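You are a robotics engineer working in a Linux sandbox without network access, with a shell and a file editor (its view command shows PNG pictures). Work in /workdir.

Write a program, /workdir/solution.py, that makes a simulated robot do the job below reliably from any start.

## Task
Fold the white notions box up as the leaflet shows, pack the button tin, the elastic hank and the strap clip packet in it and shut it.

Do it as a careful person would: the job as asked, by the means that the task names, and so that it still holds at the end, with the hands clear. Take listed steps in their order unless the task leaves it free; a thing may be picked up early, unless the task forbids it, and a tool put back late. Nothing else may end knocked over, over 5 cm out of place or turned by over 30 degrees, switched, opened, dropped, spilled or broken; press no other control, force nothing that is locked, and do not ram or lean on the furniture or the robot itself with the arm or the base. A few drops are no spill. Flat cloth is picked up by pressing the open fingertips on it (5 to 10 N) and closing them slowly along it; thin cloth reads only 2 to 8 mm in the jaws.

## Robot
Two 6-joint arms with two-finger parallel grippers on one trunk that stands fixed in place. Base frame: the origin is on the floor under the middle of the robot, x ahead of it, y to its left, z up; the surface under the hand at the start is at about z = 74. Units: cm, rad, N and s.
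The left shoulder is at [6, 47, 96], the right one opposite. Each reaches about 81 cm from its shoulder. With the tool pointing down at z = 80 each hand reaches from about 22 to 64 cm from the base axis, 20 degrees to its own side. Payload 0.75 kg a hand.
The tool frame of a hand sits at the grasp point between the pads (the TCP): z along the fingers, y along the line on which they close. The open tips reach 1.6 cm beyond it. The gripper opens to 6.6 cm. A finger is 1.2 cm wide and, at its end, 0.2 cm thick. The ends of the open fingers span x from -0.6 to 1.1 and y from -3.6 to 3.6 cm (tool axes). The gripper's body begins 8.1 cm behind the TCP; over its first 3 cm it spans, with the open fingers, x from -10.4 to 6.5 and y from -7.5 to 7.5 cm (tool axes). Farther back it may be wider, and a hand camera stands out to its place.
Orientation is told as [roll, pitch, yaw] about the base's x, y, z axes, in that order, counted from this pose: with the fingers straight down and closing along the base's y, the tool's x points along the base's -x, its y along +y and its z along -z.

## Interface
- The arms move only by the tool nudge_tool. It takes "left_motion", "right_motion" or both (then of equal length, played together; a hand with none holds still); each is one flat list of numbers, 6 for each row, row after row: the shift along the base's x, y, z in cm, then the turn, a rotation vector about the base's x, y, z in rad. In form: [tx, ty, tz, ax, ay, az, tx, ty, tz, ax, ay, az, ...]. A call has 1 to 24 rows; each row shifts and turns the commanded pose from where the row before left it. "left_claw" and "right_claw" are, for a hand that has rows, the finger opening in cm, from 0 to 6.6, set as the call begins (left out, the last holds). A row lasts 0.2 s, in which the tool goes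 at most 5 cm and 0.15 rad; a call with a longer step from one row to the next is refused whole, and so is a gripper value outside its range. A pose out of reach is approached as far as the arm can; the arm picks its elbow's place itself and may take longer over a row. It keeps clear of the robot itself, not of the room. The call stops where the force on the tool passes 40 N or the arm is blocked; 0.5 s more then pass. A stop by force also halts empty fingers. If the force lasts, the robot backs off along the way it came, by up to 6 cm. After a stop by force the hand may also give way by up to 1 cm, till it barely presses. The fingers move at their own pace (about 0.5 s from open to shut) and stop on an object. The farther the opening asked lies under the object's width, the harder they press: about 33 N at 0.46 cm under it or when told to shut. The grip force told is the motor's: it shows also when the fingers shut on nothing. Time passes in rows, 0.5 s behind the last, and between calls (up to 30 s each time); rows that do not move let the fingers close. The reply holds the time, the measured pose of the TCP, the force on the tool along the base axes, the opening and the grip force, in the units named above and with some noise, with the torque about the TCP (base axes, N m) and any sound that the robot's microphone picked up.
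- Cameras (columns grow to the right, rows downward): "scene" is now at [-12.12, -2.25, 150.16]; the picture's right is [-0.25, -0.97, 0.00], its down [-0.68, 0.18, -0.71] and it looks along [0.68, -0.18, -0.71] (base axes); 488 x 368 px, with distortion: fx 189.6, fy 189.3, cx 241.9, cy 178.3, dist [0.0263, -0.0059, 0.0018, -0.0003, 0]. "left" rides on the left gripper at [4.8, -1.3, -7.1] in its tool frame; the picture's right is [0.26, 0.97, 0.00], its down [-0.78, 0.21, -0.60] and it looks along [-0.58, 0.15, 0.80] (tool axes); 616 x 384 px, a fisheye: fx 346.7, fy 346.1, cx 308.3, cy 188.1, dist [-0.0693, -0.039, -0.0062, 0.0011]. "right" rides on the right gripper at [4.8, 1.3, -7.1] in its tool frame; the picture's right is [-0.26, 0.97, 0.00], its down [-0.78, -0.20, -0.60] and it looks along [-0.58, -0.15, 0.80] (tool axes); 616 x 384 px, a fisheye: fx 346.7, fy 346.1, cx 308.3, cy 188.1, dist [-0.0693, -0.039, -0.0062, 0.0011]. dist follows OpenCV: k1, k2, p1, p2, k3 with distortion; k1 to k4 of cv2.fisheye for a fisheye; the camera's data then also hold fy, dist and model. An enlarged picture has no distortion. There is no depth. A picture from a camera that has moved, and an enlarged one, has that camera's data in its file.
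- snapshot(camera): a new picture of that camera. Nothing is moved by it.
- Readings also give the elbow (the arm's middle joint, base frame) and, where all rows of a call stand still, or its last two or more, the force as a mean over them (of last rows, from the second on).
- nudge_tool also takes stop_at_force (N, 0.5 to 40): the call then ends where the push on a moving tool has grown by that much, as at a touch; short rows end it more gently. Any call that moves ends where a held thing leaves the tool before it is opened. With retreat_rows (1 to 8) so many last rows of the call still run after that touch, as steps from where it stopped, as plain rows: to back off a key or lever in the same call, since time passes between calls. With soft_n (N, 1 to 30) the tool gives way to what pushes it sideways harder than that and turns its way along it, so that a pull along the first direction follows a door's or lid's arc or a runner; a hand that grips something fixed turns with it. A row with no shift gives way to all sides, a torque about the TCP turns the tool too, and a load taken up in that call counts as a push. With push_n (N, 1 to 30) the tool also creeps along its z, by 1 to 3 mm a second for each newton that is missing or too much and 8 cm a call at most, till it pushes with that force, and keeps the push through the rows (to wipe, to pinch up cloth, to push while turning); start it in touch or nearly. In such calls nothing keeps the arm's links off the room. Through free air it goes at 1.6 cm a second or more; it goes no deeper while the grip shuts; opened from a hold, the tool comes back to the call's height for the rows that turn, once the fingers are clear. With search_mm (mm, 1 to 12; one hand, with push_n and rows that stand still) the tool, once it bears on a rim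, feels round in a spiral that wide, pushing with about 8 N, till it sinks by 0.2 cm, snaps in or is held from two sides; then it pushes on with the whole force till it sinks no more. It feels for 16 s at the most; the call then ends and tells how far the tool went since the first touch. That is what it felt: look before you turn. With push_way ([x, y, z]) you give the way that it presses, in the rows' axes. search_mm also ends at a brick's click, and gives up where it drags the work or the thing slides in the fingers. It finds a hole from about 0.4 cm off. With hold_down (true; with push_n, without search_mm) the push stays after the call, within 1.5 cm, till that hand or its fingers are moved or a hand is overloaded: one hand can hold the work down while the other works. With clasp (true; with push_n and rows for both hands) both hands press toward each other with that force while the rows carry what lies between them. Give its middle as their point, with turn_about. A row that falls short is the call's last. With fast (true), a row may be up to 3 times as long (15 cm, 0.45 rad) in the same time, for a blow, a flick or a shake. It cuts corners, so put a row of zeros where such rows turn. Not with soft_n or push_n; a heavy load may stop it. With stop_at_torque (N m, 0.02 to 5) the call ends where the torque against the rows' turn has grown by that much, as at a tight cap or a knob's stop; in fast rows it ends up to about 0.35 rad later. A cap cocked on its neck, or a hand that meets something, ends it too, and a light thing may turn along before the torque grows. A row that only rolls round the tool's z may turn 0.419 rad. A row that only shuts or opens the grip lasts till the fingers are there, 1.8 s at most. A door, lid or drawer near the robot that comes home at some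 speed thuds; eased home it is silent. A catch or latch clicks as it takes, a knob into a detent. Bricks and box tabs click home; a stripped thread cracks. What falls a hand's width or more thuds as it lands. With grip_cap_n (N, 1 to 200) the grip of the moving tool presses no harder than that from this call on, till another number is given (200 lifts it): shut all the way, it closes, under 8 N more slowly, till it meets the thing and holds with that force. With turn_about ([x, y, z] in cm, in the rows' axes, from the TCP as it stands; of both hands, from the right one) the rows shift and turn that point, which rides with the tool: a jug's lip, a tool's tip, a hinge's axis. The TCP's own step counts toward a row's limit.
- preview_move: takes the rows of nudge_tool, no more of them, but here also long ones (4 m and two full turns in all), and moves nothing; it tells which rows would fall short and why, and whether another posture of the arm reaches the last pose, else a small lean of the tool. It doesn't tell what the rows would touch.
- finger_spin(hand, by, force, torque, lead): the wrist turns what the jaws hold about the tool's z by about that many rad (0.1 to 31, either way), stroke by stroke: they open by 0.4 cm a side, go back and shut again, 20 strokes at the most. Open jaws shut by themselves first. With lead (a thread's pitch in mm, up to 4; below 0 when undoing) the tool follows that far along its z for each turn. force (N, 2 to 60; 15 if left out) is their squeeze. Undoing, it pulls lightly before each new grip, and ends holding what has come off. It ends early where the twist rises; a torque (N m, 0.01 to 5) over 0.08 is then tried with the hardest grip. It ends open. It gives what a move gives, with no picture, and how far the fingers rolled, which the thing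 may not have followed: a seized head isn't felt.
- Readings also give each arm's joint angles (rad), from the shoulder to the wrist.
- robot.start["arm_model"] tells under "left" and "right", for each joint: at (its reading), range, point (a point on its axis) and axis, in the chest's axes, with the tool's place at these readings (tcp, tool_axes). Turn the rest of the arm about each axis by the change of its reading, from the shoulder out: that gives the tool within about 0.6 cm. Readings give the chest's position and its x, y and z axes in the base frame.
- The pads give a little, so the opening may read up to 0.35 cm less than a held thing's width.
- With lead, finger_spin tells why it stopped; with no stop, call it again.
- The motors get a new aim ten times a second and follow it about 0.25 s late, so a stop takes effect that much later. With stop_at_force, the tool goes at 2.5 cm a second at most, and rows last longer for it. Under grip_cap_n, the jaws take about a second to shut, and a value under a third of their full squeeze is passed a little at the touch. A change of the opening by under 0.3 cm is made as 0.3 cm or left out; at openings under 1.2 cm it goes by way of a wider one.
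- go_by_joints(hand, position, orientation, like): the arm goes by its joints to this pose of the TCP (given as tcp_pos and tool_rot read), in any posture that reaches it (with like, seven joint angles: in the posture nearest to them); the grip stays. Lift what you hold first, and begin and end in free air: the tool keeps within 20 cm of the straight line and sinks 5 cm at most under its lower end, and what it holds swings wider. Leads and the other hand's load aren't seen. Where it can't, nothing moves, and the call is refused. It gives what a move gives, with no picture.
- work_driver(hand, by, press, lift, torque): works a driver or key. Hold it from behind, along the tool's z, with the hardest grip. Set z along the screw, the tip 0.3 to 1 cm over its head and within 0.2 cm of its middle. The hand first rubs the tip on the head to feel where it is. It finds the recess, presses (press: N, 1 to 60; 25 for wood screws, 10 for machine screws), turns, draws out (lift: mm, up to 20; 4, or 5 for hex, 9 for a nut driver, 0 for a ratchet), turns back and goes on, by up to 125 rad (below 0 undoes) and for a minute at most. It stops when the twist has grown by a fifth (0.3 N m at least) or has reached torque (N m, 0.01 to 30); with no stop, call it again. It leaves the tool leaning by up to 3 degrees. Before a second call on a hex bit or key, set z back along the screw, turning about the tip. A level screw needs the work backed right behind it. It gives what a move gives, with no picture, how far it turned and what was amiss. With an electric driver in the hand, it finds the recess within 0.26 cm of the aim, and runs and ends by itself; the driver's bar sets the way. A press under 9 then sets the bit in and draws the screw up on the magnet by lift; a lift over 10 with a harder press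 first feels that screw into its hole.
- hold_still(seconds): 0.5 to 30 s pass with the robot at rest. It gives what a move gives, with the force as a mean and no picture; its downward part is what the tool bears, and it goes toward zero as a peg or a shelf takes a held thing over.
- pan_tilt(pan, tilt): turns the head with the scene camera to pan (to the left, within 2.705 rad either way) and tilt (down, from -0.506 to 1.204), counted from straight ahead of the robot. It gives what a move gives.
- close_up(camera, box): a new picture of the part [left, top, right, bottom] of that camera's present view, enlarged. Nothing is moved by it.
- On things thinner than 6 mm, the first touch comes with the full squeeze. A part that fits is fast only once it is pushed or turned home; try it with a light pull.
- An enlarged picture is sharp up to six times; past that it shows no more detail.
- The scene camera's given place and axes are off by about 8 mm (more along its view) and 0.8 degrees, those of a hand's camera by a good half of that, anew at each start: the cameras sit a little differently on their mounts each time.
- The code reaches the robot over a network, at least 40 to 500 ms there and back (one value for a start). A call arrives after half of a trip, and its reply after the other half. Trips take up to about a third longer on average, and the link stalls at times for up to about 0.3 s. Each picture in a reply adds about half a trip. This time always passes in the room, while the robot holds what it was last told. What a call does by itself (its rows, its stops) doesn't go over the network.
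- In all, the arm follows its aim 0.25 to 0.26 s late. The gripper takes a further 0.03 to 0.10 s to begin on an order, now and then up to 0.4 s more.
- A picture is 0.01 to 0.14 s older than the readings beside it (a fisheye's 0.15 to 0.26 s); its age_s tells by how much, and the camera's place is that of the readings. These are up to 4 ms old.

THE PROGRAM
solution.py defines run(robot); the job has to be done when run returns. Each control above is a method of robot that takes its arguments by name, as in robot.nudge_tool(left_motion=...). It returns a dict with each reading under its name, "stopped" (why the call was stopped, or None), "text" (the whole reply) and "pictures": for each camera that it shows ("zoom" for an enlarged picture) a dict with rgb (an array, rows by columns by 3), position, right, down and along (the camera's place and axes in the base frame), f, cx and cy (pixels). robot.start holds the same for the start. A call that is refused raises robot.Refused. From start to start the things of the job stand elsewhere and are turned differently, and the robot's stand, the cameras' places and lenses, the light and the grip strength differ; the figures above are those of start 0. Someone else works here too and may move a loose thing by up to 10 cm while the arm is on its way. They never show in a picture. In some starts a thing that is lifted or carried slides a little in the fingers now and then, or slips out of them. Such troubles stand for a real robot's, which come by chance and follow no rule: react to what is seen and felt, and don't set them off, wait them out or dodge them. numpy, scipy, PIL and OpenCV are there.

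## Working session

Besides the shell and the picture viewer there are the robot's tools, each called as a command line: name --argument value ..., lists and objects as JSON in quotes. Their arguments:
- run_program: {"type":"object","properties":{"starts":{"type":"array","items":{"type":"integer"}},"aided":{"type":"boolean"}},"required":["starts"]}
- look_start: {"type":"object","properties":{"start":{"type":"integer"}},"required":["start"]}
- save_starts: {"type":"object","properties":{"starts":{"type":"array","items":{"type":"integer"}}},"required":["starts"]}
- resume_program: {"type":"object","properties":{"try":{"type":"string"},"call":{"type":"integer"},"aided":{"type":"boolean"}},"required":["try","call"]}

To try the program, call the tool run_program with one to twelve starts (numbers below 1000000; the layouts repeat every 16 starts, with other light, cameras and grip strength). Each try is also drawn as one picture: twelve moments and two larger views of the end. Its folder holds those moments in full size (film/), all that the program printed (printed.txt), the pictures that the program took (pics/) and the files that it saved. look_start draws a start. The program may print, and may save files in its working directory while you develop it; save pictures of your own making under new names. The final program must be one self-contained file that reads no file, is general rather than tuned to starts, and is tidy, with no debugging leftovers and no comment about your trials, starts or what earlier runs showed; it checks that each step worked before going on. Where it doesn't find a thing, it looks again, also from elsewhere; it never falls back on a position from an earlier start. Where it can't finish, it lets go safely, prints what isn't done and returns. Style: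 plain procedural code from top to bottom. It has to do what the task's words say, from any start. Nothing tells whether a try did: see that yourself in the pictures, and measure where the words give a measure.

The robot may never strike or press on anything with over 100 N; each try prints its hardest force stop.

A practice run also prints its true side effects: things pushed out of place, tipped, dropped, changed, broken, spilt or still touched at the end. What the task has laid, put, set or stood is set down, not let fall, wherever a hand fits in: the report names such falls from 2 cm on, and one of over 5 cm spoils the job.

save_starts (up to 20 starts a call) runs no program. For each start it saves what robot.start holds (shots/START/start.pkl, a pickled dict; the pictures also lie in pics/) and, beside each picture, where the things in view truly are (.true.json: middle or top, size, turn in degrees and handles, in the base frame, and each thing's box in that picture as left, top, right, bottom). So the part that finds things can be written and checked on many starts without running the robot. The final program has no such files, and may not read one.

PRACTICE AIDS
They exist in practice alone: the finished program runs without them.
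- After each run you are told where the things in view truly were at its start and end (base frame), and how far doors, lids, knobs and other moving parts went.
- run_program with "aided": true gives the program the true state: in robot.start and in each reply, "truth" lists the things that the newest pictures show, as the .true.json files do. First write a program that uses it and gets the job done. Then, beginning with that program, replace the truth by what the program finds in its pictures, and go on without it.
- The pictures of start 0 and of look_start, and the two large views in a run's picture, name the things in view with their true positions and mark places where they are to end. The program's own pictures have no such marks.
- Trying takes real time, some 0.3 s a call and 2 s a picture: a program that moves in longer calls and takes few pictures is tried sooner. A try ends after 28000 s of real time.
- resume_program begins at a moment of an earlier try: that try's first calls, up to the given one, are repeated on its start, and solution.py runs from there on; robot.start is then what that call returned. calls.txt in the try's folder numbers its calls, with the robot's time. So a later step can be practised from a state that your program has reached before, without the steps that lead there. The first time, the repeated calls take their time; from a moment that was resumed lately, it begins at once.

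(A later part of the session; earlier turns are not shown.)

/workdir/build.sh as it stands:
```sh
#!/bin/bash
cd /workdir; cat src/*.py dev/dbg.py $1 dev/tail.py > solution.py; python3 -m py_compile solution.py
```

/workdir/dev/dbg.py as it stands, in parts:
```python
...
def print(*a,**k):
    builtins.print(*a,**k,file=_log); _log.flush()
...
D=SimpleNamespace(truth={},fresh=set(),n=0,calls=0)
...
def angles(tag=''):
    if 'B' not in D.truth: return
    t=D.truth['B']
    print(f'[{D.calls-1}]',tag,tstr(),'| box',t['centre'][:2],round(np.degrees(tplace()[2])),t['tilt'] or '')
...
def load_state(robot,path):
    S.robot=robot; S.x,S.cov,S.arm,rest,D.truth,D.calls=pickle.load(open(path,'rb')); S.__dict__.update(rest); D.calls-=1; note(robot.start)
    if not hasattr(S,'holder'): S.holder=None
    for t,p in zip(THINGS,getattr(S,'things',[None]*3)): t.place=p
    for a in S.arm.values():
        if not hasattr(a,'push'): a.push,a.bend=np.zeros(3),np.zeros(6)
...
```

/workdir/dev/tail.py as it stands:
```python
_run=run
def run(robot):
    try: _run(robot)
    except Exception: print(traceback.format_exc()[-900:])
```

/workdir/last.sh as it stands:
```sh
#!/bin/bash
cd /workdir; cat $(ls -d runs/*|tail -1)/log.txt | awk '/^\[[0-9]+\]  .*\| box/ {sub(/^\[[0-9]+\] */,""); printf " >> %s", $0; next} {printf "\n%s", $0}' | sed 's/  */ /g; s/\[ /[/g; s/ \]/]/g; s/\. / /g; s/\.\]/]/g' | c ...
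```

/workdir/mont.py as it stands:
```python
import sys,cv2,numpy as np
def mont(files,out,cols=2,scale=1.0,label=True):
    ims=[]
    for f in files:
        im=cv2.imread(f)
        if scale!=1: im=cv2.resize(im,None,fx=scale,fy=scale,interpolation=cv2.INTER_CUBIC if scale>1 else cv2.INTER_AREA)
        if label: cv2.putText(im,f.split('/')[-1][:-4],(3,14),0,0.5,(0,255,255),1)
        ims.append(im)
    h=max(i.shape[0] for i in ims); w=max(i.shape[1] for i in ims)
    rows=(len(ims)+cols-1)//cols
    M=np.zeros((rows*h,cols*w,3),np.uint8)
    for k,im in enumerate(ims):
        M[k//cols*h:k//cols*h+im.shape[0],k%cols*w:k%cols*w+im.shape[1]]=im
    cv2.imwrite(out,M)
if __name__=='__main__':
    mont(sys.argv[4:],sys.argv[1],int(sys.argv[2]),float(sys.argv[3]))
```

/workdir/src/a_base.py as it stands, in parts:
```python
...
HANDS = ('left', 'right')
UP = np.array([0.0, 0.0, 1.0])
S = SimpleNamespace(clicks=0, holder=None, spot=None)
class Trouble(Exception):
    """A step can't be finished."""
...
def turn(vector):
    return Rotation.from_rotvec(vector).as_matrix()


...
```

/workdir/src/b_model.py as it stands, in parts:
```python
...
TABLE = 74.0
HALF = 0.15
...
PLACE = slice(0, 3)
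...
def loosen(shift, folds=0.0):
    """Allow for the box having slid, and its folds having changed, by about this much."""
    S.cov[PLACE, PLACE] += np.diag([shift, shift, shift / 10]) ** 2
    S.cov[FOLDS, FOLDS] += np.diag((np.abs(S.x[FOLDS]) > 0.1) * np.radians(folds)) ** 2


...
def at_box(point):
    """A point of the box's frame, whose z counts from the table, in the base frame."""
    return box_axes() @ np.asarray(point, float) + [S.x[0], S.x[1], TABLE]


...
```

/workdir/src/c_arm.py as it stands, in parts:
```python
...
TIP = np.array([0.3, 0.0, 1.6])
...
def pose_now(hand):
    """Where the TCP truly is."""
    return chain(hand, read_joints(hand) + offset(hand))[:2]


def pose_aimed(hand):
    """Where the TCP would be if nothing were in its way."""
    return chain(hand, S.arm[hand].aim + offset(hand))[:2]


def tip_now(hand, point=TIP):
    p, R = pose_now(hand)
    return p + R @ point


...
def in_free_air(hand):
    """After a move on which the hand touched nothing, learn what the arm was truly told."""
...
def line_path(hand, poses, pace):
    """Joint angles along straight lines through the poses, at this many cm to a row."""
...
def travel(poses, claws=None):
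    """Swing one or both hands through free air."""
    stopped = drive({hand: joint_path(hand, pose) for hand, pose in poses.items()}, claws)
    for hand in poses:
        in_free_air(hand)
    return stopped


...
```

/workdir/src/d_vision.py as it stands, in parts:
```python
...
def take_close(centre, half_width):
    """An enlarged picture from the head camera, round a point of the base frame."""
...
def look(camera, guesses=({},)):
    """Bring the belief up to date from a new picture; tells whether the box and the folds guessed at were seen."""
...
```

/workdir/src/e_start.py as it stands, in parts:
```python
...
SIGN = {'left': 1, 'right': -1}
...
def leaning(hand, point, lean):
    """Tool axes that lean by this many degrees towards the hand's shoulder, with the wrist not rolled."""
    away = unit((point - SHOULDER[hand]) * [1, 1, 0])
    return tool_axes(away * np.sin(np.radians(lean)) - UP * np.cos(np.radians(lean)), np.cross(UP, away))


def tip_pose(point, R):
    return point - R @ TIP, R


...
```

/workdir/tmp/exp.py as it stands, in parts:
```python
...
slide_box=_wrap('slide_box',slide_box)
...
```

run_program --starts '[0,1,2,3]' --aided true

```text
start 0: the program ran to its end; ended at 802 s after 450 calls; force stops 3, the hardest at 46 N; side effects: none; picture: runs/071_start0/film.png
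truly, at the start (base frame, cm): white notions box middle [39.9, 5.2, 74.1], turned 168.0 degrees; button tin middle [29.4, 29.3, 75.0], turned -63.0 degrees; white notions box inside top [39.8, 5.0, 74.3], turned 168.0 degrees; elastic hank middle [39.1, 30.6, 74.9], turned -125.0 degrees; strap clip packet middle [38.7, -38.6, 75.0], turned -89.0 degrees; white notions box inner wall middle [43.2, 20.6, 74.1], turned to 0.0 degrees (shut 90.0, open 0.0); white notions box right back ear middle [27.5, -3.1, 74.1], turned to 0.0 degrees (shut 90.0, open 0.0); white notions box wall top middle [42.7, 18.2, 74.1], turned to -0.0 degrees (shut 90.0, open 0.0); white notions box right lid wing middle [26.2, -13.7, 74.1], turned to 0.0 degrees (shut 90.0, open 0.0); white notions box back wall middle [37.5, -5.4, 74.1], turned to -0.0 degrees (shut 90.0, open 0.0); white notions box front wall middle [42.2, 15.8, 74.1], turned to -0.0 degrees (shut 90.0, open 0.0); white notions box right side middle [29.8, 7.4, 74.1], turned to 0.0 degrees (shut 90.0, open 0.0); white notions box lid middle [35.4, -15.4, 74.1], turned to 0.0 degrees (shut 90.0, open 0.0); white notions box right front ear middle [32.1, 18.2, 74.1], turned to -0.0 degrees (shut 90.0, open 0.0); blue sample shorts middle [60.0, 49.3, 77.1], its own corners (two of the hem, then the upper outer ends) [[55.8, 45.3, 74.1], [68.5, 48.1, 74.2], [65.0, 53.0, 74.1], [51.4, 54.0, 74.1]], the middle of its top edge [60.3, 60.1, 74.4], 23% lying open; white notions box left front ear middle [52.3, 13.8, 74.1], turned to -0.0 degrees (shut 90.0, open 0.0)
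truly, at the end (base frame, cm): white notions box middle [38.1, 3.2, 74.2], turned 177.0 degrees; button tin middle [29.4, 29.3, 75.0], turned -63.0 degrees; white notions box inside top [38.1, 3.0, 74.3], turned 177.0 degrees; elastic hank middle [39.1, 30.6, 74.9], turned -125.0 degrees; strap clip packet middle [38.7, -38.6, 75.0], turned -89.0 degrees; white notions box lid flap middle [36.7, -27.7, 74.2], turned to 0.4 degrees (shut 90.0, open 0.0); white notions box right lid wing middle [29.7, -17.9, 75.8], turned to 96.6 degrees (shut 90.0, open 0.0); white notions box lid middle [37.2, -17.9, 74.1], turned to 0.1 degrees (shut 90.0, open 0.0); white notions box wall top middle [38.5, 11.5, 78.5], turned to 80.4 degrees (shut 90.0, open 0.0); white notions box right front ear middle [33.0, 11.8, 76.4], turned to 89.5 degrees (shut 90.0, open 0.0); white notions box front wall middle [38.5, 11.9, 76.3], turned to 89.4 degrees (shut 90.0, open 0.0); white notions box inner wall middle [38.5, 11.2, 76.4], turned to 98.5 degrees (shut 90.0, open 0.0); white notions box left lid wing middle [46.5, -18.6, 74.2], turned to 1.1 degrees (shut 90.0, open 0.0); white notions box left front ear middle [44.0, 11.3, 76.4], turned to 89.5 degrees (shut 90.0, open 0.0); white notions box right back ear middle [32.0, -5.1, 76.4], turned to 83.3 degrees (shut 90.0, open 0.0); white notions box right side middle [29.9, 3.6, 76.3], turned to 88.6 degrees (shut 90.0, open 0.0)
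truly, parts that move: white notions box inner wall turns from 90 (shut) to 0 (open) degrees: 0 at the start, 0 to 110.7 on the way, 98.5 at the end; white notions box right back ear turns from 90 (shut) to 0 (open) degrees: 0 at the start, -26.5 to 140.9 on the way, 83.3 at the end; white notions box wall top turns from 90 (shut) to 0 (open) degrees: -0 at the start, -0 to 97.4 on the way, 80.4 at the end; white notions box right lid wing turns from 90 (shut) to 0 (open) degrees: 0 at the start, 0 to 161.6 on the way, 96.6 at the end; white notions box back wall turns from 90 (shut) to 0 (open) degrees: -0 at the start, -0.3 to 0.4 on the way, -0.1 at the end; white notions box front wall turns from 90 (shut) to 0 (open) degrees: -0 at the start, -0.1 to 90.7 on the way, 89.4 at the end; white notions box right side turns from 90 (shut) to 0 (open) degrees: 0 at the start, 0 to 145.5 on the way, 88.6 at the end; white notions box lid turns from 90 (shut) to 0 (open) degrees: 0 at the start, -0.4 to 0.3 on the way, 0.1 at the end

start 1: the program ran to its end; ended at 1045 s after 558 calls; force stops 1, the hardest at 40 N; side effects: none; picture: runs/071_start1/film.png
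truly, at the start (base frame, cm): white notions box middle [34.7, 0.9, 74.1], turned 163.0 degrees; button tin middle [28.6, 24.9, 75.0], turned -81.0 degrees; white notions box inside top [34.6, 0.7, 74.3], turned 163.0 degrees; elastic hank middle [42.5, 27.0, 74.9], turned -108.0 degrees; strap clip packet middle [39.1, -45.9, 75.0], turned -84.0 degrees; white notions box inner wall middle [39.2, 16.0, 74.1], turned to 0.0 degrees (shut 90.0, open 0.0); white notions box wall top middle [38.5, 13.6, 74.1], turned to -0.0 degrees (shut 90.0, open 0.0); white notions box front wall middle [37.8, 11.3, 74.1], turned to -0.0 degrees (shut 90.0, open 0.0); white notions box right front ear middle [28.0, 14.4, 74.1], turned to -0.0 degrees (shut 90.0, open 0.0); white notions box left front ear middle [47.7, 8.5, 74.1], turned to -0.0 degrees (shut 90.0, open 0.0); white notions box back wall middle [31.6, -9.5, 74.1], turned to -0.0 degrees (shut 90.0, open 0.0); white notions box lid middle [28.6, -19.4, 74.1], turned to 0.0 degrees (shut 90.0, open 0.0); white notions box right back ear middle [21.7, -6.5, 74.1], turned to 0.0 degrees (shut 90.0, open 0.0); white notions box right lid wing middle [19.6, -17.0, 74.1], turned to 0.0 degrees (shut 90.0, open 0.0); white notions box right side middle [24.8, 3.8, 74.1], turned to 0.0 degrees (shut 90.0, open 0.0); white notions box left lid wing middle [37.5, -22.3, 74.1], turned to 0.0 degrees (shut 90.0, open 0.0)
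truly, at the end (base frame, cm): white notions box middle [38.8, 4.5, 74.1], turned 180.0 degrees; button tin middle [42.4, 1.3, 75.3], turned -88.0 degrees; white notions box inside top [38.8, 4.3, 74.3], turned 180.0 degrees; elastic hank middle [36.6, 7.9, 75.2], turned -179.0 degrees; strap clip packet middle [35.7, 0.7, 75.3], turned 0.0 degrees; white notions box wall top middle [38.8, 12.8, 78.5], turned to 80.1 degrees (shut 90.0, open 0.0); white notions box front wall middle [38.8, 13.2, 76.3], turned to 89.4 degrees (shut 90.0, open 0.0); white notions box inner wall middle [38.8, 12.5, 76.4], turned to 98.8 degrees (shut 90.0, open 0.0); white notions box lid flap middle [38.8, 12.0, 76.7], turned to 86.9 degrees (shut 90.0, open 0.0); white notions box left front ear middle [44.3, 12.8, 76.3], turned to 89.5 degrees (shut 90.0, open 0.0); white notions box right side middle [30.6, 4.5, 76.3], turned to 89.3 degrees (shut 90.0, open 0.0); white notions box right lid wing middle [31.1, 4.1, 76.8], turned to 90.1 degrees (shut 90.0, open 0.0); white notions box right back ear middle [33.1, -3.9, 76.3], turned to 89.3 degrees (shut 90.0, open 0.0); white notions box lid middle [38.8, 3.8, 78.4], turned to 92.7 degrees (shut 90.0, open 0.0); blue sample shorts middle [60.0, 44.3, 77.1], its own corners (two of the hem, then the upper outer ends) [[55.8, 40.3, 74.1], [68.5, 43.1, 74.2], [65.0, 48.0, 74.1], [51.4, 49.0, 74.1]], the middle of its top edge [60.3, 55.1, 74.4], 23% lying open; white notions box back wall middle [38.8, -4.3, 76.3], turned to 87.4 degrees (shut 90.0, open 0.0)
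truly, parts that move: white notions box inner wall turns from 90 (shut) to 0 (open) degrees: 0 at the start, 0 to 110.9 on the way, 98.8 at the end; white notions box wall top turns from 90 (shut) to 0 (open) degrees: -0 at the start, -0 to 97.7 on the way, 80.1 at the end; white notions box front wall turns from 90 (shut) to 0 (open) degrees: -0 at the start, -0.1 to 90.6 on the way, 89.4 at the end; white notions box right front ear turns from 90 (shut) to 0 (open) degrees: -0 at the start, -53.7 to 140.1 on the way, 89.5 at the end; white notions box left front ear turns from 90 (shut) to 0 (open) degrees: -0 at the start, -22.2 to 149.4 on the way, 89.5 at the end; white notions box back wall turns from 90 (shut) to 0 (open) degrees: -0 at the start, -0.3 to 90.6 on the way, 87.4 at the end; white notions box lid turns from 90 (shut) to 0 (open) degrees: 0 at the start, -0.3 to 92.7 on the way, 92.7 at the end; white notions box right back ear turns from 90 (shut) to 0 (open) degrees: 0 at the start, -53.7 to 139.6 on the way, 89.3 at the end

start 2: the program ran to its end; ended at 147 s after 85 calls; force stops 0; side effects: none; picture: runs/071_start2/film.png
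truly, at the start (base frame, cm): white notions box middle [42.1, -0.1, 74.1], turned 155.0 degrees; button tin middle [33.1, 35.6, 75.0], turned -61.0 degrees; white notions box inside top [42.0, -0.2, 74.3], turned 155.0 degrees; elastic hank middle [45.1, 32.5, 74.9], turned -96.0 degrees; strap clip packet middle [40.7, -38.5, 75.0], turned -81.0 degrees; white notions box back wall middle [37.5, -9.9, 74.1], turned to -0.0 degrees (shut 90.0, open 0.0); white notions box lid middle [33.2, -19.2, 74.1], turned to 0.0 degrees (shut 90.0, open 0.0); white notions box right back ear middle [28.2, -5.5, 74.1], turned to 0.0 degrees (shut 90.0, open 0.0); white notions box right lid wing middle [24.6, -15.5, 74.1], turned to 0.0 degrees (shut 90.0, open 0.0); white notions box left back ear middle [46.9, -14.2, 74.1], turned to 0.0 degrees (shut 90.0, open 0.0); white notions box left lid wing middle [41.5, -23.4, 74.1], turned to 0.0 degrees (shut 90.0, open 0.0); white notions box right side middle [32.7, 4.3, 74.1], turned to 0.0 degrees (shut 90.0, open 0.0); white notions box lid flap middle [29.0, -28.1, 74.1], turned to 0.0 degrees (shut 90.0, open 0.0); white notions box right front ear middle [37.4, 14.3, 74.1], turned to -0.0 degrees (shut 90.0, open 0.0); white notions box inner wall middle [48.7, 14.2, 74.1], turned to 0.0 degrees (shut 90.0, open 0.0); white notions box left side middle [51.4, -4.4, 74.1], turned to 0.0 degrees (shut 90.0, open 0.0)
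truly, at the end (base frame, cm): white notions box middle [39.2, 3.1, 74.2], turned 177.0 degrees; button tin middle [33.1, 35.6, 75.0], turned -61.0 degrees; white notions box inside top [39.2, 3.0, 74.3], turned 177.0 degrees; elastic hank middle [45.1, 32.5, 74.9], turned -96.0 degrees; strap clip packet middle [40.7, -38.5, 75.0], turned -81.0 degrees; white notions box lid flap middle [37.8, -27.8, 74.2], turned to 0.1 degrees (shut 90.0, open 0.0); white notions box right lid wing middle [28.9, -17.9, 74.2], turned to 0.1 degrees (shut 90.0, open 0.0); white notions box inner wall middle [39.9, 18.9, 74.2], turned to -0.0 degrees (shut 90.0, open 0.0); white notions box lid middle [38.2, -18.0, 74.1], turned to 0.0 degrees (shut 90.0, open 0.0); white notions box right front ear middle [29.4, 14.6, 74.2], turned to 0.0 degrees (shut 90.0, open 0.0); white notions box wall top middle [39.8, 16.4, 74.2], turned to -0.0 degrees (shut 90.0, open 0.0); white notions box front wall middle [39.6, 13.9, 74.2], turned to 0.0 degrees (shut 90.0, open 0.0); white notions box left lid wing middle [47.6, -18.7, 74.2], turned to 0.1 degrees (shut 90.0, open 0.0); white notions box right back ear middle [28.4, -7.2, 74.2], turned to 0.0 degrees (shut 90.0, open 0.0); white notions box back wall middle [38.7, -7.7, 74.2], turned to -0.0 degrees (shut 90.0, open 0.0); white notions box left front ear middle [49.9, 13.7, 74.2], turned to 0.0 degrees (shut 90.0, open 0.0)
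truly, parts that move: white notions box back wall turns from 90 (shut) to 0 (open) degrees: -0 at the start, -0 to -0 on the way, -0 at the end; white notions box lid turns from 90 (shut) to 0 (open) degrees: 0 at the start, 0 to 0 on the way, 0 at the end; white notions box right back ear turns from 90 (shut) to 0 (open) degrees: 0 at the start, 0 to 0 on the way, 0 at the end; white notions box right lid wing turns from 90 (shut) to 0 (open) degrees: 0 at the start, 0 to 0.1 on the way, 0.1 at the end; white notions box left back ear turns from 90 (shut) to 0 (open) degrees: 0 at the start, 0 to 0.1 on the way, 0.1 at the end; white notions box left lid wing turns from 90 (shut) to 0 (open) degrees: 0 at the start, 0 to 0.2 on the way, 0.1 at the end; white notions box right side turns from 90 (shut) to 0 (open) degrees: 0 at the start, 0 to 0.1 on the way, 0.1 at the end; white notions box lid flap turns from 90 (shut) to 0 (open) degrees: 0 at the start, 0 to 0.1 on the way, 0.1 at the end

start 3: the program ran to its end; ended at 652 s after 371 calls; force stops 1, the hardest at 48 N; side effects: none; picture: runs/071_start3/film.png
truly, at the start (base frame, cm): white notions box middle [49.2, 11.4, 74.1], turned 177.0 degrees; button tin middle [38.3, 35.1, 75.0], turned -108.0 degrees; white notions box inside top [49.2, 11.2, 74.3], turned 177.0 degrees; elastic hank middle [54.1, 42.6, 74.9], turned -77.0 degrees; strap clip packet middle [46.3, -27.5, 75.0], turned -84.0 degrees; white notions box right front ear middle [39.4, 22.9, 74.1], turned to -0.0 degrees (shut 90.0, open 0.0); white notions box inner wall middle [49.9, 27.1, 74.1], turned to 0.0 degrees (shut 90.0, open 0.0); white notions box wall top middle [49.8, 24.7, 74.1], turned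 to -0.0 degrees (shut 90.0, open 0.0); white notions box front wall middle [49.7, 22.2, 74.1], turned to -0.0 degrees (shut 90.0, open 0.0); white notions box right side middle [38.9, 11.9, 74.1], turned to 0.0 degrees (shut 90.0, open 0.0); white notions box right back ear middle [38.4, 1.1, 74.1], turned to 0.0 degrees (shut 90.0, open 0.0); white notions box right lid wing middle [38.8, -9.6, 74.1], turned to 0.0 degrees (shut 90.0, open 0.0); white notions box left front ear middle [60.0, 21.9, 74.1], turned to -0.0 degrees (shut 90.0, open 0.0); white notions box back wall middle [48.7, 0.5, 74.1], turned to -0.0 degrees (shut 90.0, open 0.0); white notions box lid middle [48.2, -9.7, 74.1], turned to 0.0 degrees (shut 90.0, open 0.0); white notions box left side middle [59.5, 10.9, 74.1], turned to 0.0 degrees (shut 90.0, open 0.0)
truly, at the end (base frame, cm): white notions box middle [38.6, 3.7, 74.2], turned 179.0 degrees; button tin middle [38.3, 35.1, 75.0], turned -108.0 degrees; white notions box inside top [38.6, 3.5, 74.3], turned 179.0 degrees; elastic hank middle [54.1, 42.6, 74.9], turned -77.0 degrees; strap clip packet middle [46.7, -36.3, 75.0], turned -83.0 degrees; white notions box lid flap middle [38.1, -27.3, 74.2], turned to 0.1 degrees (shut 90.0, open 0.0); white notions box right lid wing middle [28.9, -17.6, 74.2], turned to 0.2 degrees (shut 90.0, open 0.0); white notions box lid middle [38.2, -17.4, 74.1], turned to 0.0 degrees (shut 90.0, open 0.0); white notions box wall top middle [38.7, 12.0, 78.5], turned to 80.5 degrees (shut 90.0, open 0.0); white notions box right front ear middle [33.2, 12.1, 76.4], turned to 89.5 degrees (shut 90.0, open 0.0); white notions box front wall middle [38.7, 12.4, 76.3], turned to 89.4 degrees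 (shut 90.0, open 0.0); white notions box inner wall middle [38.7, 11.7, 76.4], turned to 98.4 degrees (shut 90.0, open 0.0); white notions box left front ear middle [44.2, 11.9, 76.4], turned to 89.5 degrees (shut 90.0, open 0.0); white notions box left lid wing middle [47.6, -17.9, 74.2], turned to 0.2 degrees (shut 90.0, open 0.0); white notions box right back ear middle [32.7, -4.8, 76.3], turned to 85.0 degrees (shut 90.0, open 0.0); white notions box right side middle [30.4, 3.8, 76.3], turned to 88.6 degrees (shut 90.0, open 0.0)
truly, parts that move: white notions box right front ear turns from 90 (shut) to 0 (open) degrees: -0 at the start, -27.9 to 142.2 on the way, 89.5 at the end; white notions box inner wall turns from 90 (shut) to 0 (open) degrees: 0 at the start, -0.8 to 109.3 on the way, 98.4 at the end; white notions box wall top turns from 90 (shut) to 0 (open) degrees: -0 at the start, -0 to 97.6 on the way, 80.5 at the end; white notions box front wall turns from 90 (shut) to 0 (open) degrees: -0 at the start, -0.1 to 90.6 on the way, 89.4 at the end; white notions box right side turns from 90 (shut) to 0 (open) degrees: 0 at the start, 0 to 146.3 on the way, 88.6 at the end; white notions box right back ear turns from 90 (shut) to 0 (open) degrees: 0 at the start, -27.9 to 143.2 on the way, 85 at the end; white notions box right lid wing turns from 90 (shut) to 0 (open) degrees: 0 at the start, 0 to 0.2 on the way, 0.2 at the end; white notions box left front ear turns from 90 (shut) to 0 (open) degrees: -0 at the start, -34.3 to 147.8 on the way, 89.5 at the end
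```

```bash
cd /workdir; python3 sum.py 4
```

```text
071_start0 t=802 poor=5 slide_box@29 sides@64 !46 ears@141 !stopped_in_row_24_(lef !stopped_in_row_19_(lef !stopped_in_row_24_(rig set_sides@235 front@271 !stopped_in_row_3_(left {click, click} wings@312 <<Again: the left hand does not reach [ 39.9 -10.1  75.8]>> slide_box@322 wings@341 !46 <<Again: the right hand does not reach [ 45.2 -19.7  77. ]>> slide_box@410 wings@411 !43 <<Stopped, as the right hand does not reach [ 44.8 -19.8  76.9]. Not done: fold the wings an>> end@449
     [450] END FS=89? NS=89 FFE=90 NFE=90 FBE=90? NBE=83 FW=89 WT=80 IW=98 nwing=97 | box [38.1, 3.2] -3 
071_start1 t=1039 poor=21 slide_box@29 cbl cel sides@97 ears@160 !40 set_sides@231 front@265 {click, click} wings@307 <<Again: the left hand does not reach [ 39.  -11.3  75.8]>> slide_box@317 wings@328 pack@424 cbl cel csr shut_lid@497 end@557
     [558] END FS=89? NS=89 FFE=90 NFE=90? FBE=90? NBE=89 FW=89 WT=80 IW=99 BW=87 lid=93 fwing=103? nwing=90 flap=87 | box [38.8, 4.5] 0 
071_start2 t=146 poor=0 slide_box@29 <<Stopped, as the box does not slide into reach. Not done: fold the side walls up, turn the >> end@84
     [85] END | box [39.2, 3.1] -3 
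071_start3 t=652 poor=18 slide_box@29 csr sides@74 !48 ears@166 set_sides@227 front@262 {click, click} wings@302 <<Again: the near wing is not to be seen>> slide_box@326 wings@327 <<Again: the near wing is not to be seen>> slide_box@349 wings@350 <<Stopped, as the near wing is not to be seen. Not done: fold the wings and the flap, pack t>> end@370
     [371] END FS=89? NS=89 FFE=90 NFE=90 FBE=89? NBE=85 FW=89 WT=80 IW=98 | box [38.6, 3.7] -1 
```

```bash
cd /workdir; grep -n "STOP" -B1 runs/071_start0/log.txt | cut -c1-220 | head -40; echo; grep -v true runs/071_start2/log.txt | sed -n '/slide_box/,$p' | cut -c1-120; echo; sed -n '/fold_wings/,/Again/p' runs/071_start3/log.txt | cut -c1-150 | head -14
```

```text
43-[83]  true NS=6 | box [38.4, 2.8] -2 
44:   STOP stopped in row 1 (left hand): the force on the tool passed its limit at 46 N (the readings are from after the stop); the commanded pose is now the mea
--
63-[158]  true FS=87 NS=78 FFE=-12 NFE=86 FBE=-13 NBE=-12 | box [38.3, 2.8] -2 
64:   STOP stopped in row 24 (left hand): the held thing left the tool; the commanded pose is now the measured one
--
66-[169]  true FS=80 NS=78 FFE=72 NFE=86 FBE=-13 NBE=-12 | box [38.9, 2.6] -5 
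67:   STOP stopped in row 19 (left hand): the held thing left the tool; the commanded pose is now the measured one
--
77-[214]  true FS=78 NS=79 FFE=91 NFE=86 FBE=-12 NBE=84? | box [39.4, 2.3] -9 
78:   STOP stopped in row 24 (right hand): the held thing left the tool; the commanded pose is now the measured one
--
98-[295]  true FS=88 NS=86 FFE=91 NFE=86 FBE=90 NBE=84 FW=52 WT=19 | box [40.2, 2.4] -3 
99:   STOP stopped in row 3 (left hand): the held thing left the tool; the commanded pose is now the measured one
--
121-[361]  true FS=89 NS=89 FFE=90? NFE=90? FBE=90 NBE=83 FW=89? WT=80 IW=99 nwing=3 | box [38.5, 3.1] -2 
122:   STOP stopped in row 1 (right hand): the force on the tool passed its limit at 46 N (the readings are from after the stop); the commanded pose is now the me
--
151-[425]  true FS=89 NS=89 FFE=90? NFE=90? FBE=90 NBE=83 FW=89? WT=80 IW=99 nwing=97 | box [38.3, 3.2] -2 
152:   STOP stopped in row 3 (right hand): the force on the tool passed its limit at 43 N (the readings are from after the stop); the commanded pose is now the me

=== slide_box at call 29 t 50
[31] fit  scene share 0.96 n 402 sur 0.4 place [41.85  0.36] -25.0 
[37] fit  scene share 1.00 n 399 sur 2.0 place [41.24  2.96] -11.6 
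[39] fit  scene share 1.00 n 429 sur 0.3 place [41.23  2.96] -11.6 
[45] fit  scene share 1.00 n 425 sur 1.4 place [40.46  3.34] -7.2 
[47] fit  scene share 1.00 n 431 sur 0.2 place [40.45  3.33] -7.2 
[53] fit  scene share 1.00 n 427 sur 1.3 place [40.37  3.38] -6.3 
[55] fit  scene share 1.00 n 431 sur 0.2 place [40.36  3.38] -6.3 
[61] fit  scene share 1.00 n 422 sur 1.0 place [39.82  3.12] -5.2 
[63] fit  scene share 0.99 n 430 sur 0.1 place [39.81  3.12] -5.2 
[69] fit  scene share 1.00 n 426 sur 0.9 place [39.66  3.42] -3.8 
[71] fit  scene share 1.00 n 435 sur 0.1 place [39.66  3.43] -3.8 
[77] fit  scene share 1.00 n 429 sur 0.6 place [38.96  3.5 ] -2.5 
Stopped, as the box does not slide into reach. Not done: fold the side walls up, turn the ears in, set the side walls up
=== end at call 84 t 146
[85] END  | box [39.2, 3.1] -3 

=== fold_wings_and_flap at call 302 t 549
[310] POOR FIT right share 0.75 n 64 shows False t 1.2
[312] POOR FIT scene share 0.72 n 170 shows True t 1.3
[312] fit  scene share 0.72 n 170 sur 1.6 place [38.67  3.7 ] -0.2 FS=89 NS=90 FFE=89 NFE=84 FBE=92 NBE=87 FW=92 WT=82 IW=98
[312]  true FS=89 NS=89 FFE=88? NFE=85? FBE=89 NBE=85 FW=52? WT=80 IW=98 | box [38.6, 3.5] -1 
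[312] POOR FIT right share 0.75 n 64 shows False t 1.2
[312] fit  right share 0.75 n 64 sur 0.6 place [38.49  3.58] -0.2 FS=89 NS=86 FFE=89 NFE=84 FBE=91 NBE=87 FW=90 WT=82 IW=98
[312]  true FS=89 NS=89 FFE=88? NFE=85? FBE=89 NBE=85 FW=52? WT=80 IW=98 | box [38.6, 3.5] -1 
[314] POOR FIT right share 0.62 n 41 shows False t 1.1
[316] POOR FIT scene share 0.70 n 170 shows True t 1.3
[316] fit  scene share 0.70 n 170 sur 1.5 place [38.67  3.72] -0.2 FS=89 NS=90 FFE=89 NFE=84 FBE=91 NBE=86 FW=92 WT=82 IW=98
[316]  true FS=89 NS=89 FFE=88? NFE=85? FBE=89 NBE=85 FW=52? WT=80 IW=98 | box [38.6, 3.5] -1 
[316] POOR FIT right share 0.63 n 42 shows False t 1.1
[316] fit  right share 0.62 n 41 sur 1.6 place [38.41  3.55] -0.3 FS=89 NS=86 FFE=89 NFE=84 FBE=91 NBE=87 FW=90 WT=82 IW=98
```

```bash
cd /workdir; R=runs/071_start3; python3 mont.py tmp/m.png 2 0.8 $R/ov_310_poor.jpg $R/ov_312_scene.jpg $R/ov_314_poor.jpg $R/ov_318_poor.jpg
```

```text
(no output)
```

View /workdir/tmp/m.png

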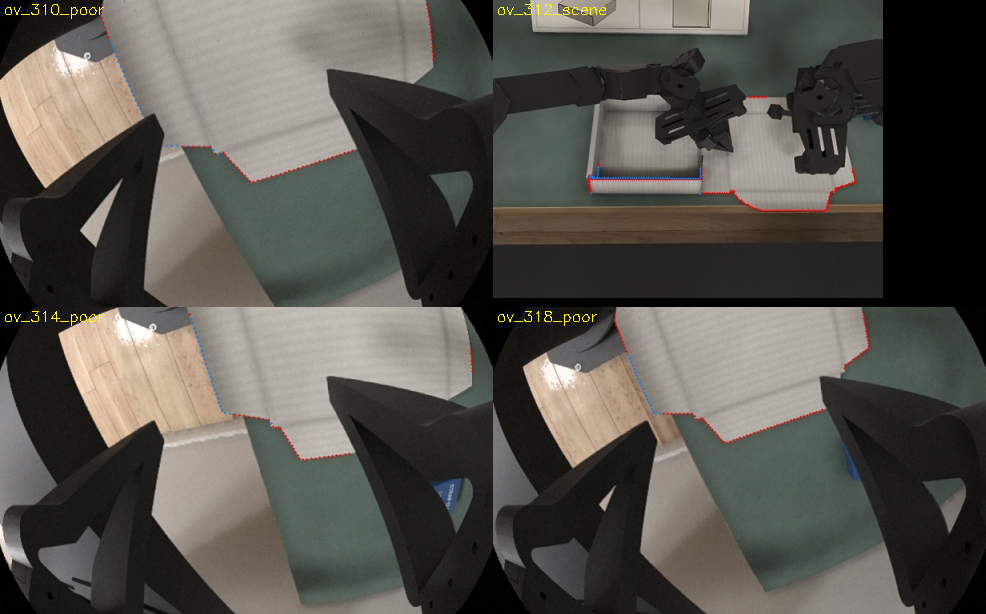

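```bash
cd /workdir; for s in 0 1 2 3; do d=runs/071_start$s; echo $s $(ls $d/pics | wc -l) $(stat -c %y $d/log.txt | cut -c12-19) $(stat -c %y $d/fit_0*.pkl | head -1| cut -c12-19) $(du -sh $d | cut -f1); done; stat -c %y runs/070_start10/log.txt; df -h /workdir | tail -1; cat dev/refit.py; cat dev/lib.py
```

```text
0 148 04:27:09 04:04:38 69M
1 210 04:33:10 04:04:40 82M
2 62 04:08:17 04:04:39 25M
3 150 04:23:00 04:04:39 69M
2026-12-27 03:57:50.035874828 +0000
/dev/vda        252G  2.6G   79G   4% /
exec(open('/workdir/dev/lib.py').read())
import time
ims=[]
for f in sys.argv[1:]:
    picture,(S.x,S.cov),S.arm,g,tf,tb=pickle.load(open(f,'rb'))
    g=g if g and isinstance(g[0],dict) else ({},)
    t=time.time(); fit=best_fit(picture,g); t=time.time()-t
    im=picture['rgb'][:,:,::-1].copy()
    if fit.count:
        print(f[5:],picture['source'],f'share {fit.share:.2f} n {fit.count} sur {fit.surprise:.1f} t {t:.1f}',[bool(shows(fit,n)) for n in g[0]],' '.join(f"{n}={np.degrees(fit.x[FOLDS][k]):.0f}/{tf[n]:.0f}" for k,n in enumerate(NAMES) if k and (abs(tf[n])>3 or abs(fit.x[FOLDS][k])>.05)))
        for u,ok in zip(fit.at,fit.good): cv2.circle(im,tuple(u.round().astype(int)),1,(0,0,255) if ok else (255,128,0),-1)
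    else: print(f,'failed')
    ims.append(cv2.resize(im,(616,384)))
ims=ims[-4:]
while len(ims)%2: ims.append(0*ims[0])
cv2.imwrite('/workdir/tmp/m.png',np.vstack([np.hstack(ims[i:i+2]) for i in range(0,len(ims),2)]))
import glob,pickle,sys
_src=''.join(open(f).read() for f in sorted(glob.glob('/workdir/src/*.py')))
exec(_src)
np.set_printoptions(precision=2,suppress=True,linewidth=200)
```

```bash
cd /workdir; cat > dev/e43.py <<'EOF'
def run(robot):
    load_state(robot,'/workdir/runs/071_start2/slide_box.pkl')
    global drive
    _d=drive
    def drive(paths,claws=None,pushes=None,**k):
        r=_d(paths,claws,pushes,**k)
        if len(paths)==2 and claws is None:
            for h in HANDS:
                p,R=pose_now(h); a=pose_aimed(h)
                print('  ',h,'tip',p+R@TIP,'off',p+R@TIP-a[0]-a[1]@TIP,'F',np.array(S.reading[h+'_force']).round(0),end=' | ')
            print('lean',[round(np.degrees(np.arccos(-pose_now(h)[1][2,2]))) for h in HANDS])
            if D.calls<40: take_close(at_box([0,-7,0]),32); angles()
        if D.calls>52: raise Trouble('x')
        return r
    slide_box()
EOF
./build.sh dev/e43.py
```

```text
(no output)
```

resume_program --try "071_start2" --call 29 --aided true

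```text
start 2: the program ran to its end; ended at 91 s after 23 calls; force stops 0; side effects: notions box is still touched; notions box lid is still touched; picture: runs/072_start2/film.png
truly, at the start (base frame, cm): white notions box middle [42.1, -0.1, 74.1], turned 155.0 degrees; button tin middle [33.1, 35.6, 75.0], turned -61.0 degrees; white notions box inside top [42.0, -0.2, 74.3], turned 155.0 degrees; elastic hank middle [45.1, 32.5, 74.9], turned -96.0 degrees; strap clip packet middle [40.7, -38.5, 75.0], turned -81.0 degrees; white notions box back wall middle [37.5, -9.9, 74.1], turned to -0.0 degrees (shut 90.0, open 0.0); white notions box lid middle [33.2, -19.2, 74.1], turned to 0.0 degrees (shut 90.0, open 0.0); white notions box right back ear middle [28.2, -5.5, 74.1], turned to 0.0 degrees (shut 90.0, open 0.0); white notions box right lid wing middle [24.6, -15.5, 74.1], turned to 0.0 degrees (shut 90.0, open 0.0); white notions box left back ear middle [46.9, -14.2, 74.1], turned to 0.0 degrees (shut 90.0, open 0.0); white notions box left lid wing middle [41.5, -23.4, 74.1], turned to 0.0 degrees (shut 90.0, open 0.0); white notions box right side middle [32.7, 4.3, 74.1], turned to 0.0 degrees (shut 90.0, open 0.0); white notions box lid flap middle [29.0, -28.1, 74.1], turned to 0.0 degrees (shut 90.0, open 0.0); white notions box right front ear middle [37.4, 14.3, 74.1], turned to -0.0 degrees (shut 90.0, open 0.0); white notions box inner wall middle [48.7, 14.2, 74.1], turned to 0.0 degrees (shut 90.0, open 0.0); white notions box left side middle [51.4, -4.4, 74.1], turned to 0.0 degrees (shut 90.0, open 0.0)
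truly, at the end (base frame, cm): white notions box middle [40.6, 2.9, 74.1], turned 173.0 degrees; button tin middle [33.1, 35.6, 75.0], turned -61.0 degrees; white notions box inside top [40.6, 2.8, 74.3], turned 173.0 degrees; elastic hank middle [45.1, 32.5, 74.9], turned -96.0 degrees; strap clip packet middle [40.7, -38.5, 75.0], turned -81.0 degrees; white notions box lid middle [38.1, -18.0, 74.1], turned to 0.0 degrees (shut 90.0, open 0.0); white notions box front wall middle [41.9, 13.7, 74.2], turned to 0.0 degrees (shut 90.0, open 0.0); white notions box wall top middle [42.2, 16.2, 74.2], turned to -0.0 degrees (shut 90.0, open 0.0); white notions box back wall middle [39.3, -7.8, 74.1], turned to -0.0 degrees (shut 90.0, open 0.0); white notions box right lid wing middle [28.8, -17.2, 74.2], turned to 0.2 degrees (shut 90.0, open 0.0); white notions box inner wall middle [42.5, 18.6, 74.2], turned to -0.0 degrees (shut 90.0, open 0.0); white notions box left lid wing middle [47.3, -19.4, 74.2], turned to 0.1 degrees (shut 90.0, open 0.0); white notions box lid flap middle [36.9, -27.8, 74.2], turned to 0.1 degrees (shut 90.0, open 0.0); white notions box right front ear middle [31.7, 15.1, 74.2], turned to 0.0 degrees (shut 90.0, open 0.0); white notions box left front ear middle [52.1, 12.7, 74.2], turned to 0.0 degrees (shut 90.0, open 0.0); white notions box right side middle [30.4, 4.2, 74.2], turned to 0.1 degrees (shut 90.0, open 0.0)
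truly, parts that move: white notions box back wall turns from 90 (shut) to 0 (open) degrees: -0 at the start, -0 to -0 on the way, -0 at the end; white notions box lid turns from 90 (shut) to 0 (open) degrees: 0 at the start, 0 to 0 on the way, 0 at the end; white notions box right back ear turns from 90 (shut) to 0 (open) degrees: 0 at the start, 0 to 0 on the way, 0 at the end; white notions box right lid wing turns from 90 (shut) to 0 (open) degrees: 0 at the start, 0 to 0.2 on the way, 0.2 at the end; white notions box left back ear turns from 90 (shut) to 0 (open) degrees: 0 at the start, 0 to 0.1 on the way, 0.1 at the end; white notions box left lid wing turns from 90 (shut) to 0 (open) degrees: 0 at the start, 0 to 0.1 on the way, 0.1 at the end; white notions box right side turns from 90 (shut) to 0 (open) degrees: 0 at the start, 0 to 0.1 on the way, 0.1 at the end; white notions box lid flap turns from 90 (shut) to 0 (open) degrees: 0 at the start, 0 to 0.1 on the way, 0.1 at the end
```

```bash
cd /workdir; ./last.sh 230 | head -16
```

```text
[31] fit scene share 0.96 n 402 sur 0.4 place [41.85 0.36] -25.0 >> true | box [42.1, -0.1] -25 
 left tip [44.43 5.8 74.41] off [0.05 0 0.11] F [-5 4 5] | right tip [33.28 -17.81 74.27] off [-0.13 -0.04 -0.03] F [-4 -3 4] | lean [16, 0] >> | box [42.1, -0.1] -25 
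 left tip [38.53 9.92 74.44] off [0.53 0.42 0.14] F [8 -7 -1] | right tip [37.5 -16.26 74.21] off [-0.5 0.24 -0.09] F [-10 -7 9] | lean [16, 1] >> | box [41.4, 2.5] -13 
 left tip [38.37 9.92 74.44] off [0.9 0.84 0.14] F [7 -4 -1] | right tip [37.85 -16.23 74.2] off [-0.65 0.51 -0.1] F [-8 -5 8] | lean [16, 1] >> | box [41.4, 2.6] -12 
 left tip [37.29 8.9 74.44] off [0.19 0.24 0.14] F [-6 7 4] | right tip [37.97 -16.32 74.19] off [-0.68 0.69 -0.11] F [3 6 4] | lean [16, 1] >> | box [41.4, 2.5] -12 
 left tip [38.18 9.6 79.41] off [0.18 0.1 0.11] F [1 0 -7] | right tip [37.98 -16.39 79.21] off [-0.02 0.11 -0.09] F [-0 1 -6] | lean [16, 0]
[41] fit scene share 1.00 n 398 sur 2.0 place [41.28 2.86] -11.8 >> true | box [41.5, 2.5] -12 
[43] fit scene share 1.00 n 423 sur 0.3 place [41.27 2.87] -11.8 >> true | box [41.5, 2.5] -12 
 left tip [42.4 8.93 74.32] off [-0.1 0.19 0.02] F [-5 5 7] | right tip [37.13 -16.77 74.28] off [-0.05 -0.06 -0.02] F [1 1 4] | lean [8, 0]
 left tip [38.93 10.1 74.35] off [0.93 0.6 0.05] F [10 -8 -0] | right tip [37.66 -16.4 74.21] off [-0.34 0.1 -0.09] F [-8 -6 6] | lean [8, 0]
 left tip [38.02 9.77 74.36] off [0.95 0.86 0.06] F [8 -5 0] | right tip [37.99 -16.46 74.2] off [-0.35 0.14 -0.1] F [-7 -5 5] | lean [8, 0]
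 left tip [37.76 9.5 74.33] off [0.71 0.86 0.03] F [-6 13 11] | right tip [38.03 -16.5 74.2] off [-0.32 0.15 -0.1] F [-1 1 5] | lean [8, 0]
 left tip [37.93 9.4 79.19] off [-0.07 -0.1 -0.11] F [1 -1 -6] | right tip [38.17 -16.45 79.24] off [0.17 0.05 -0.06] F [1 1 -6] | lean [8, 0]
[49] fit scene share 1.00 n 426 sur 1.4 place [40.35 3.36] -6.8 >> true | box [40.6, 3.0] -7 
[51] fit scene share 1.00 n 433 sur 0.2 place [40.35 3.35] -6.9 >> true | box [40.6, 3.0] -7 
```

```bash
cd /workdir; cat > dev/e43.py <<'EOF'
def slide_once(goal,force,axes_for,claw=0.0,pace=.7):
    spots = {'left': np.array([0.0, 6.0, 0.0]), 'right': np.array([0.0, -20.0, 0.0])}
    def spot(hand, place): return turn(UP * place[2]) @ spots[hand] + [*place[:2], TABLE + 2 * HALF]
    def paths(points, pace): return {hand: line_path(hand, [tip_pose(p, axes[hand]) for p in points[hand]], pace) for hand in HANDS}
    start = S.x[PLACE].copy()
    axes={h:axes_for(h,spot(h,start)) for h in HANDS}
    travel({hand: tip_pose(spot(hand, start) + 3 * UP, axes[hand]) for hand in HANDS}, dict.fromkeys(HANDS, claw))
    steps = int(max(np.linalg.norm(goal[:2] - start[:2]), 20 * abs(goal[2] - start[2])) / pace) + 2
    drive(paths({hand: [spot(hand, start)] for hand in HANDS}, 1.0))
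    drive(paths({hand: [spot(hand, p) for p in [start] * 3 + list(np.linspace(start, goal, steps))] for hand in HANDS}, 3.0), pushes=dict.fromkeys(HANDS, -force * UP))
    tips={h:tip_now(h) for h in HANDS}; F={h:S.reading[h+'_force'] for h in HANDS}
    drive(paths({hand: [tips[hand]] * 2 + [tips[hand] + 3 * UP] for hand in HANDS}, 1.5), pushes=dict.fromkeys(HANDS, 0))
    for hand in HANDS: in_free_air(hand)
    S.x[PLACE] = goal; loosen(2.0); look((at_box([0, -7, 0]), 32))
    for h in HANDS: print('   ',h,'asked',(spot(h,goal)-spot(h,start))[:2],'finger',(tips[h]-spot(h,start))[:2],'card',(spot(h,S.x[PLACE])-spot(h,start))[:2],'F',F[h])
def along(h,p,lean):
    R=leaning(h,p,lean); return R@turn([0,0,np.pi/2*SIGN[h]])
def run(robot):
    load_state(robot,'/workdir/runs/071_start2/slide_box.pkl')
    A=np.array([37.,3.5,0]); B=np.array([42,1,-.3])
    for tag,goal,force,ax,claw in (('14N lean16',A,14,lambda h,p:leaning(h,p,16),0.),('14N lean16',B,14,lambda h,p:leaning(h,p,16),0.),('14N along',A,14,lambda h,p:along(h,p,16),0.),('8N lean 30',B,8,lambda h,p:leaning(h,p,30),0.),('8N open',A,8,lambda h,p:leaning(h,p,16),2.)):
        print(tag); slide_once(goal,force,ax,claw)
EOF
./build.sh dev/e43.py
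```

```text
(no output)
```

resume_program --try "071_start2" --call 29 --aided true

```text
start 2: the program ran to its end; ended at 108 s after 25 calls; force stops 0; side effects: none; picture: runs/073_start2/film.png
truly, at the start (base frame, cm): white notions box middle [42.1, -0.1, 74.1], turned 155.0 degrees; button tin middle [33.1, 35.6, 75.0], turned -61.0 degrees; white notions box inside top [42.0, -0.2, 74.3], turned 155.0 degrees; elastic hank middle [45.1, 32.5, 74.9], turned -96.0 degrees; strap clip packet middle [40.7, -38.5, 75.0], turned -81.0 degrees; white notions box back wall middle [37.5, -9.9, 74.1], turned to -0.0 degrees (shut 90.0, open 0.0); white notions box lid middle [33.2, -19.2, 74.1], turned to 0.0 degrees (shut 90.0, open 0.0); white notions box right back ear middle [28.2, -5.5, 74.1], turned to 0.0 degrees (shut 90.0, open 0.0); white notions box right lid wing middle [24.6, -15.5, 74.1], turned to 0.0 degrees (shut 90.0, open 0.0); white notions box left back ear middle [46.9, -14.2, 74.1], turned to 0.0 degrees (shut 90.0, open 0.0); white notions box left lid wing middle [41.5, -23.4, 74.1], turned to 0.0 degrees (shut 90.0, open 0.0); white notions box right side middle [32.7, 4.3, 74.1], turned to 0.0 degrees (shut 90.0, open 0.0); white notions box lid flap middle [29.0, -28.1, 74.1], turned to 0.0 degrees (shut 90.0, open 0.0); white notions box right front ear middle [37.4, 14.3, 74.1], turned to -0.0 degrees (shut 90.0, open 0.0); white notions box inner wall middle [48.7, 14.2, 74.1], turned to 0.0 degrees (shut 90.0, open 0.0); white notions box left side middle [51.4, -4.4, 74.1], turned to 0.0 degrees (shut 90.0, open 0.0)
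truly, at the end (base frame, cm): white notions box middle [41.8, 2.2, 74.2], turned 167.0 degrees; button tin middle [33.1, 35.6, 75.0], turned -61.0 degrees; white notions box inside top [41.8, 2.1, 74.3], turned 167.0 degrees; elastic hank middle [45.1, 32.5, 74.9], turned -96.0 degrees; strap clip packet middle [40.7, -38.5, 75.0], turned -81.0 degrees; white notions box lid middle [36.9, -18.3, 74.1], turned to 0.0 degrees (shut 90.0, open 0.0); white notions box right front ear middle [34.3, 15.3, 74.2], turned to 0.1 degrees (shut 90.0, open 0.0); white notions box front wall middle [44.3, 12.8, 74.2], turned to 0.1 degrees (shut 90.0, open 0.0); white notions box right side middle [31.8, 4.6, 74.2], turned to 0.3 degrees (shut 90.0, open 0.0); white notions box wall top middle [44.9, 15.2, 74.2], turned to -0.0 degrees (shut 90.0, open 0.0); white notions box back wall middle [39.3, -8.3, 74.2], turned to -0.0 degrees (shut 90.0, open 0.0); white notions box right lid wing middle [27.7, -16.4, 74.2], turned to 0.4 degrees (shut 90.0, open 0.0); white notions box left lid wing middle [45.9, -20.8, 74.2], turned to 0.3 degrees (shut 90.0, open 0.0); white notions box inner wall middle [45.5, 17.6, 74.2], turned to -0.0 degrees (shut 90.0, open 0.0); white notions box lid flap middle [34.6, -27.9, 74.2], turned to 0.4 degrees (shut 90.0, open 0.0); white notions box right back ear middle [29.3, -5.9, 74.2], turned to 0.0 degrees (shut 90.0, open 0.0)
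truly, parts that move: white notions box back wall turns from 90 (shut) to 0 (open) degrees: -0 at the start, -0.1 to -0 on the way, -0 at the end; white notions box lid turns from 90 (shut) to 0 (open) degrees: 0 at the start, 0 to 0.1 on the way, 0 at the end; white notions box right back ear turns from 90 (shut) to 0 (open) degrees: 0 at the start, 0 to 0 on the way, 0 at the end; white notions box right lid wing turns from 90 (shut) to 0 (open) degrees: 0 at the start, 0 to 0.4 on the way, 0.4 at the end; white notions box left back ear turns from 90 (shut) to 0 (open) degrees: 0 at the start, 0 to 0 on the way, 0 at the end; white notions box left lid wing turns from 90 (shut) to 0 (open) degrees: 0 at the start, 0 to 0.3 on the way, 0.3 at the end; white notions box right side turns from 90 (shut) to 0 (open) degrees: 0 at the start, 0 to 0.3 on the way, 0.3 at the end; white notions box lid flap turns from 90 (shut) to 0 (open) degrees: 0 at the start, 0 to 0.4 on the way, 0.4 at the end
```

```bash
cd /workdir; ./last.sh 230 | grep -v "fit scene"
```

```text
14N lean16
 left asked [-7.39 3.71] finger [-6.13 4.79] card [-1.4 3.11] F [10.8, -6.1, 6.0]
 right asked [3.6 1.27] finger [2.53 1.6] card [2.56 1.64] F [-15.8, -10.9, 27.5]
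14N lean16
 left asked [0.78 -2.17] finger [0.96 -1.23] card [0.87 -1.27] F [-11.5, 13.4, 24.7]
 right asked [0.14 -1.98] finger [-0.3 -1.31] card [-0.03 -1] F [4.0, 8.7, 6.5]
14N along
 left asked [-6.86 1.87] finger [-5.71 2.84] card [-0.93 0.96] F [10.9, -4.8, 4.3]
 right asked [1.08 0.63] finger [0.38 0.43] card [0.52 0.55] F [-12.8, -11.7, 25.1]
8N lean 30
 left asked [0.84 -1.86] finger [1.14 -1.52] card [1.04 -1.29] F [-8.8, 9.0, 17.8]
 right asked [-0.35 -1.52] finger [-0.42 -1.16] card [-0.09 -0.98] F [4.4, 6.8, 1.2]
8N open
 left asked [-6.96 2.2] finger [-5.88 2.99] card [-1.01 1.15] F [10.1, -7.1, 2.0]
 right asked [0.65 1.06] finger [0.66 0.75] card [0.57 0.72] F [-10.0, -9.5, 18.1]
```

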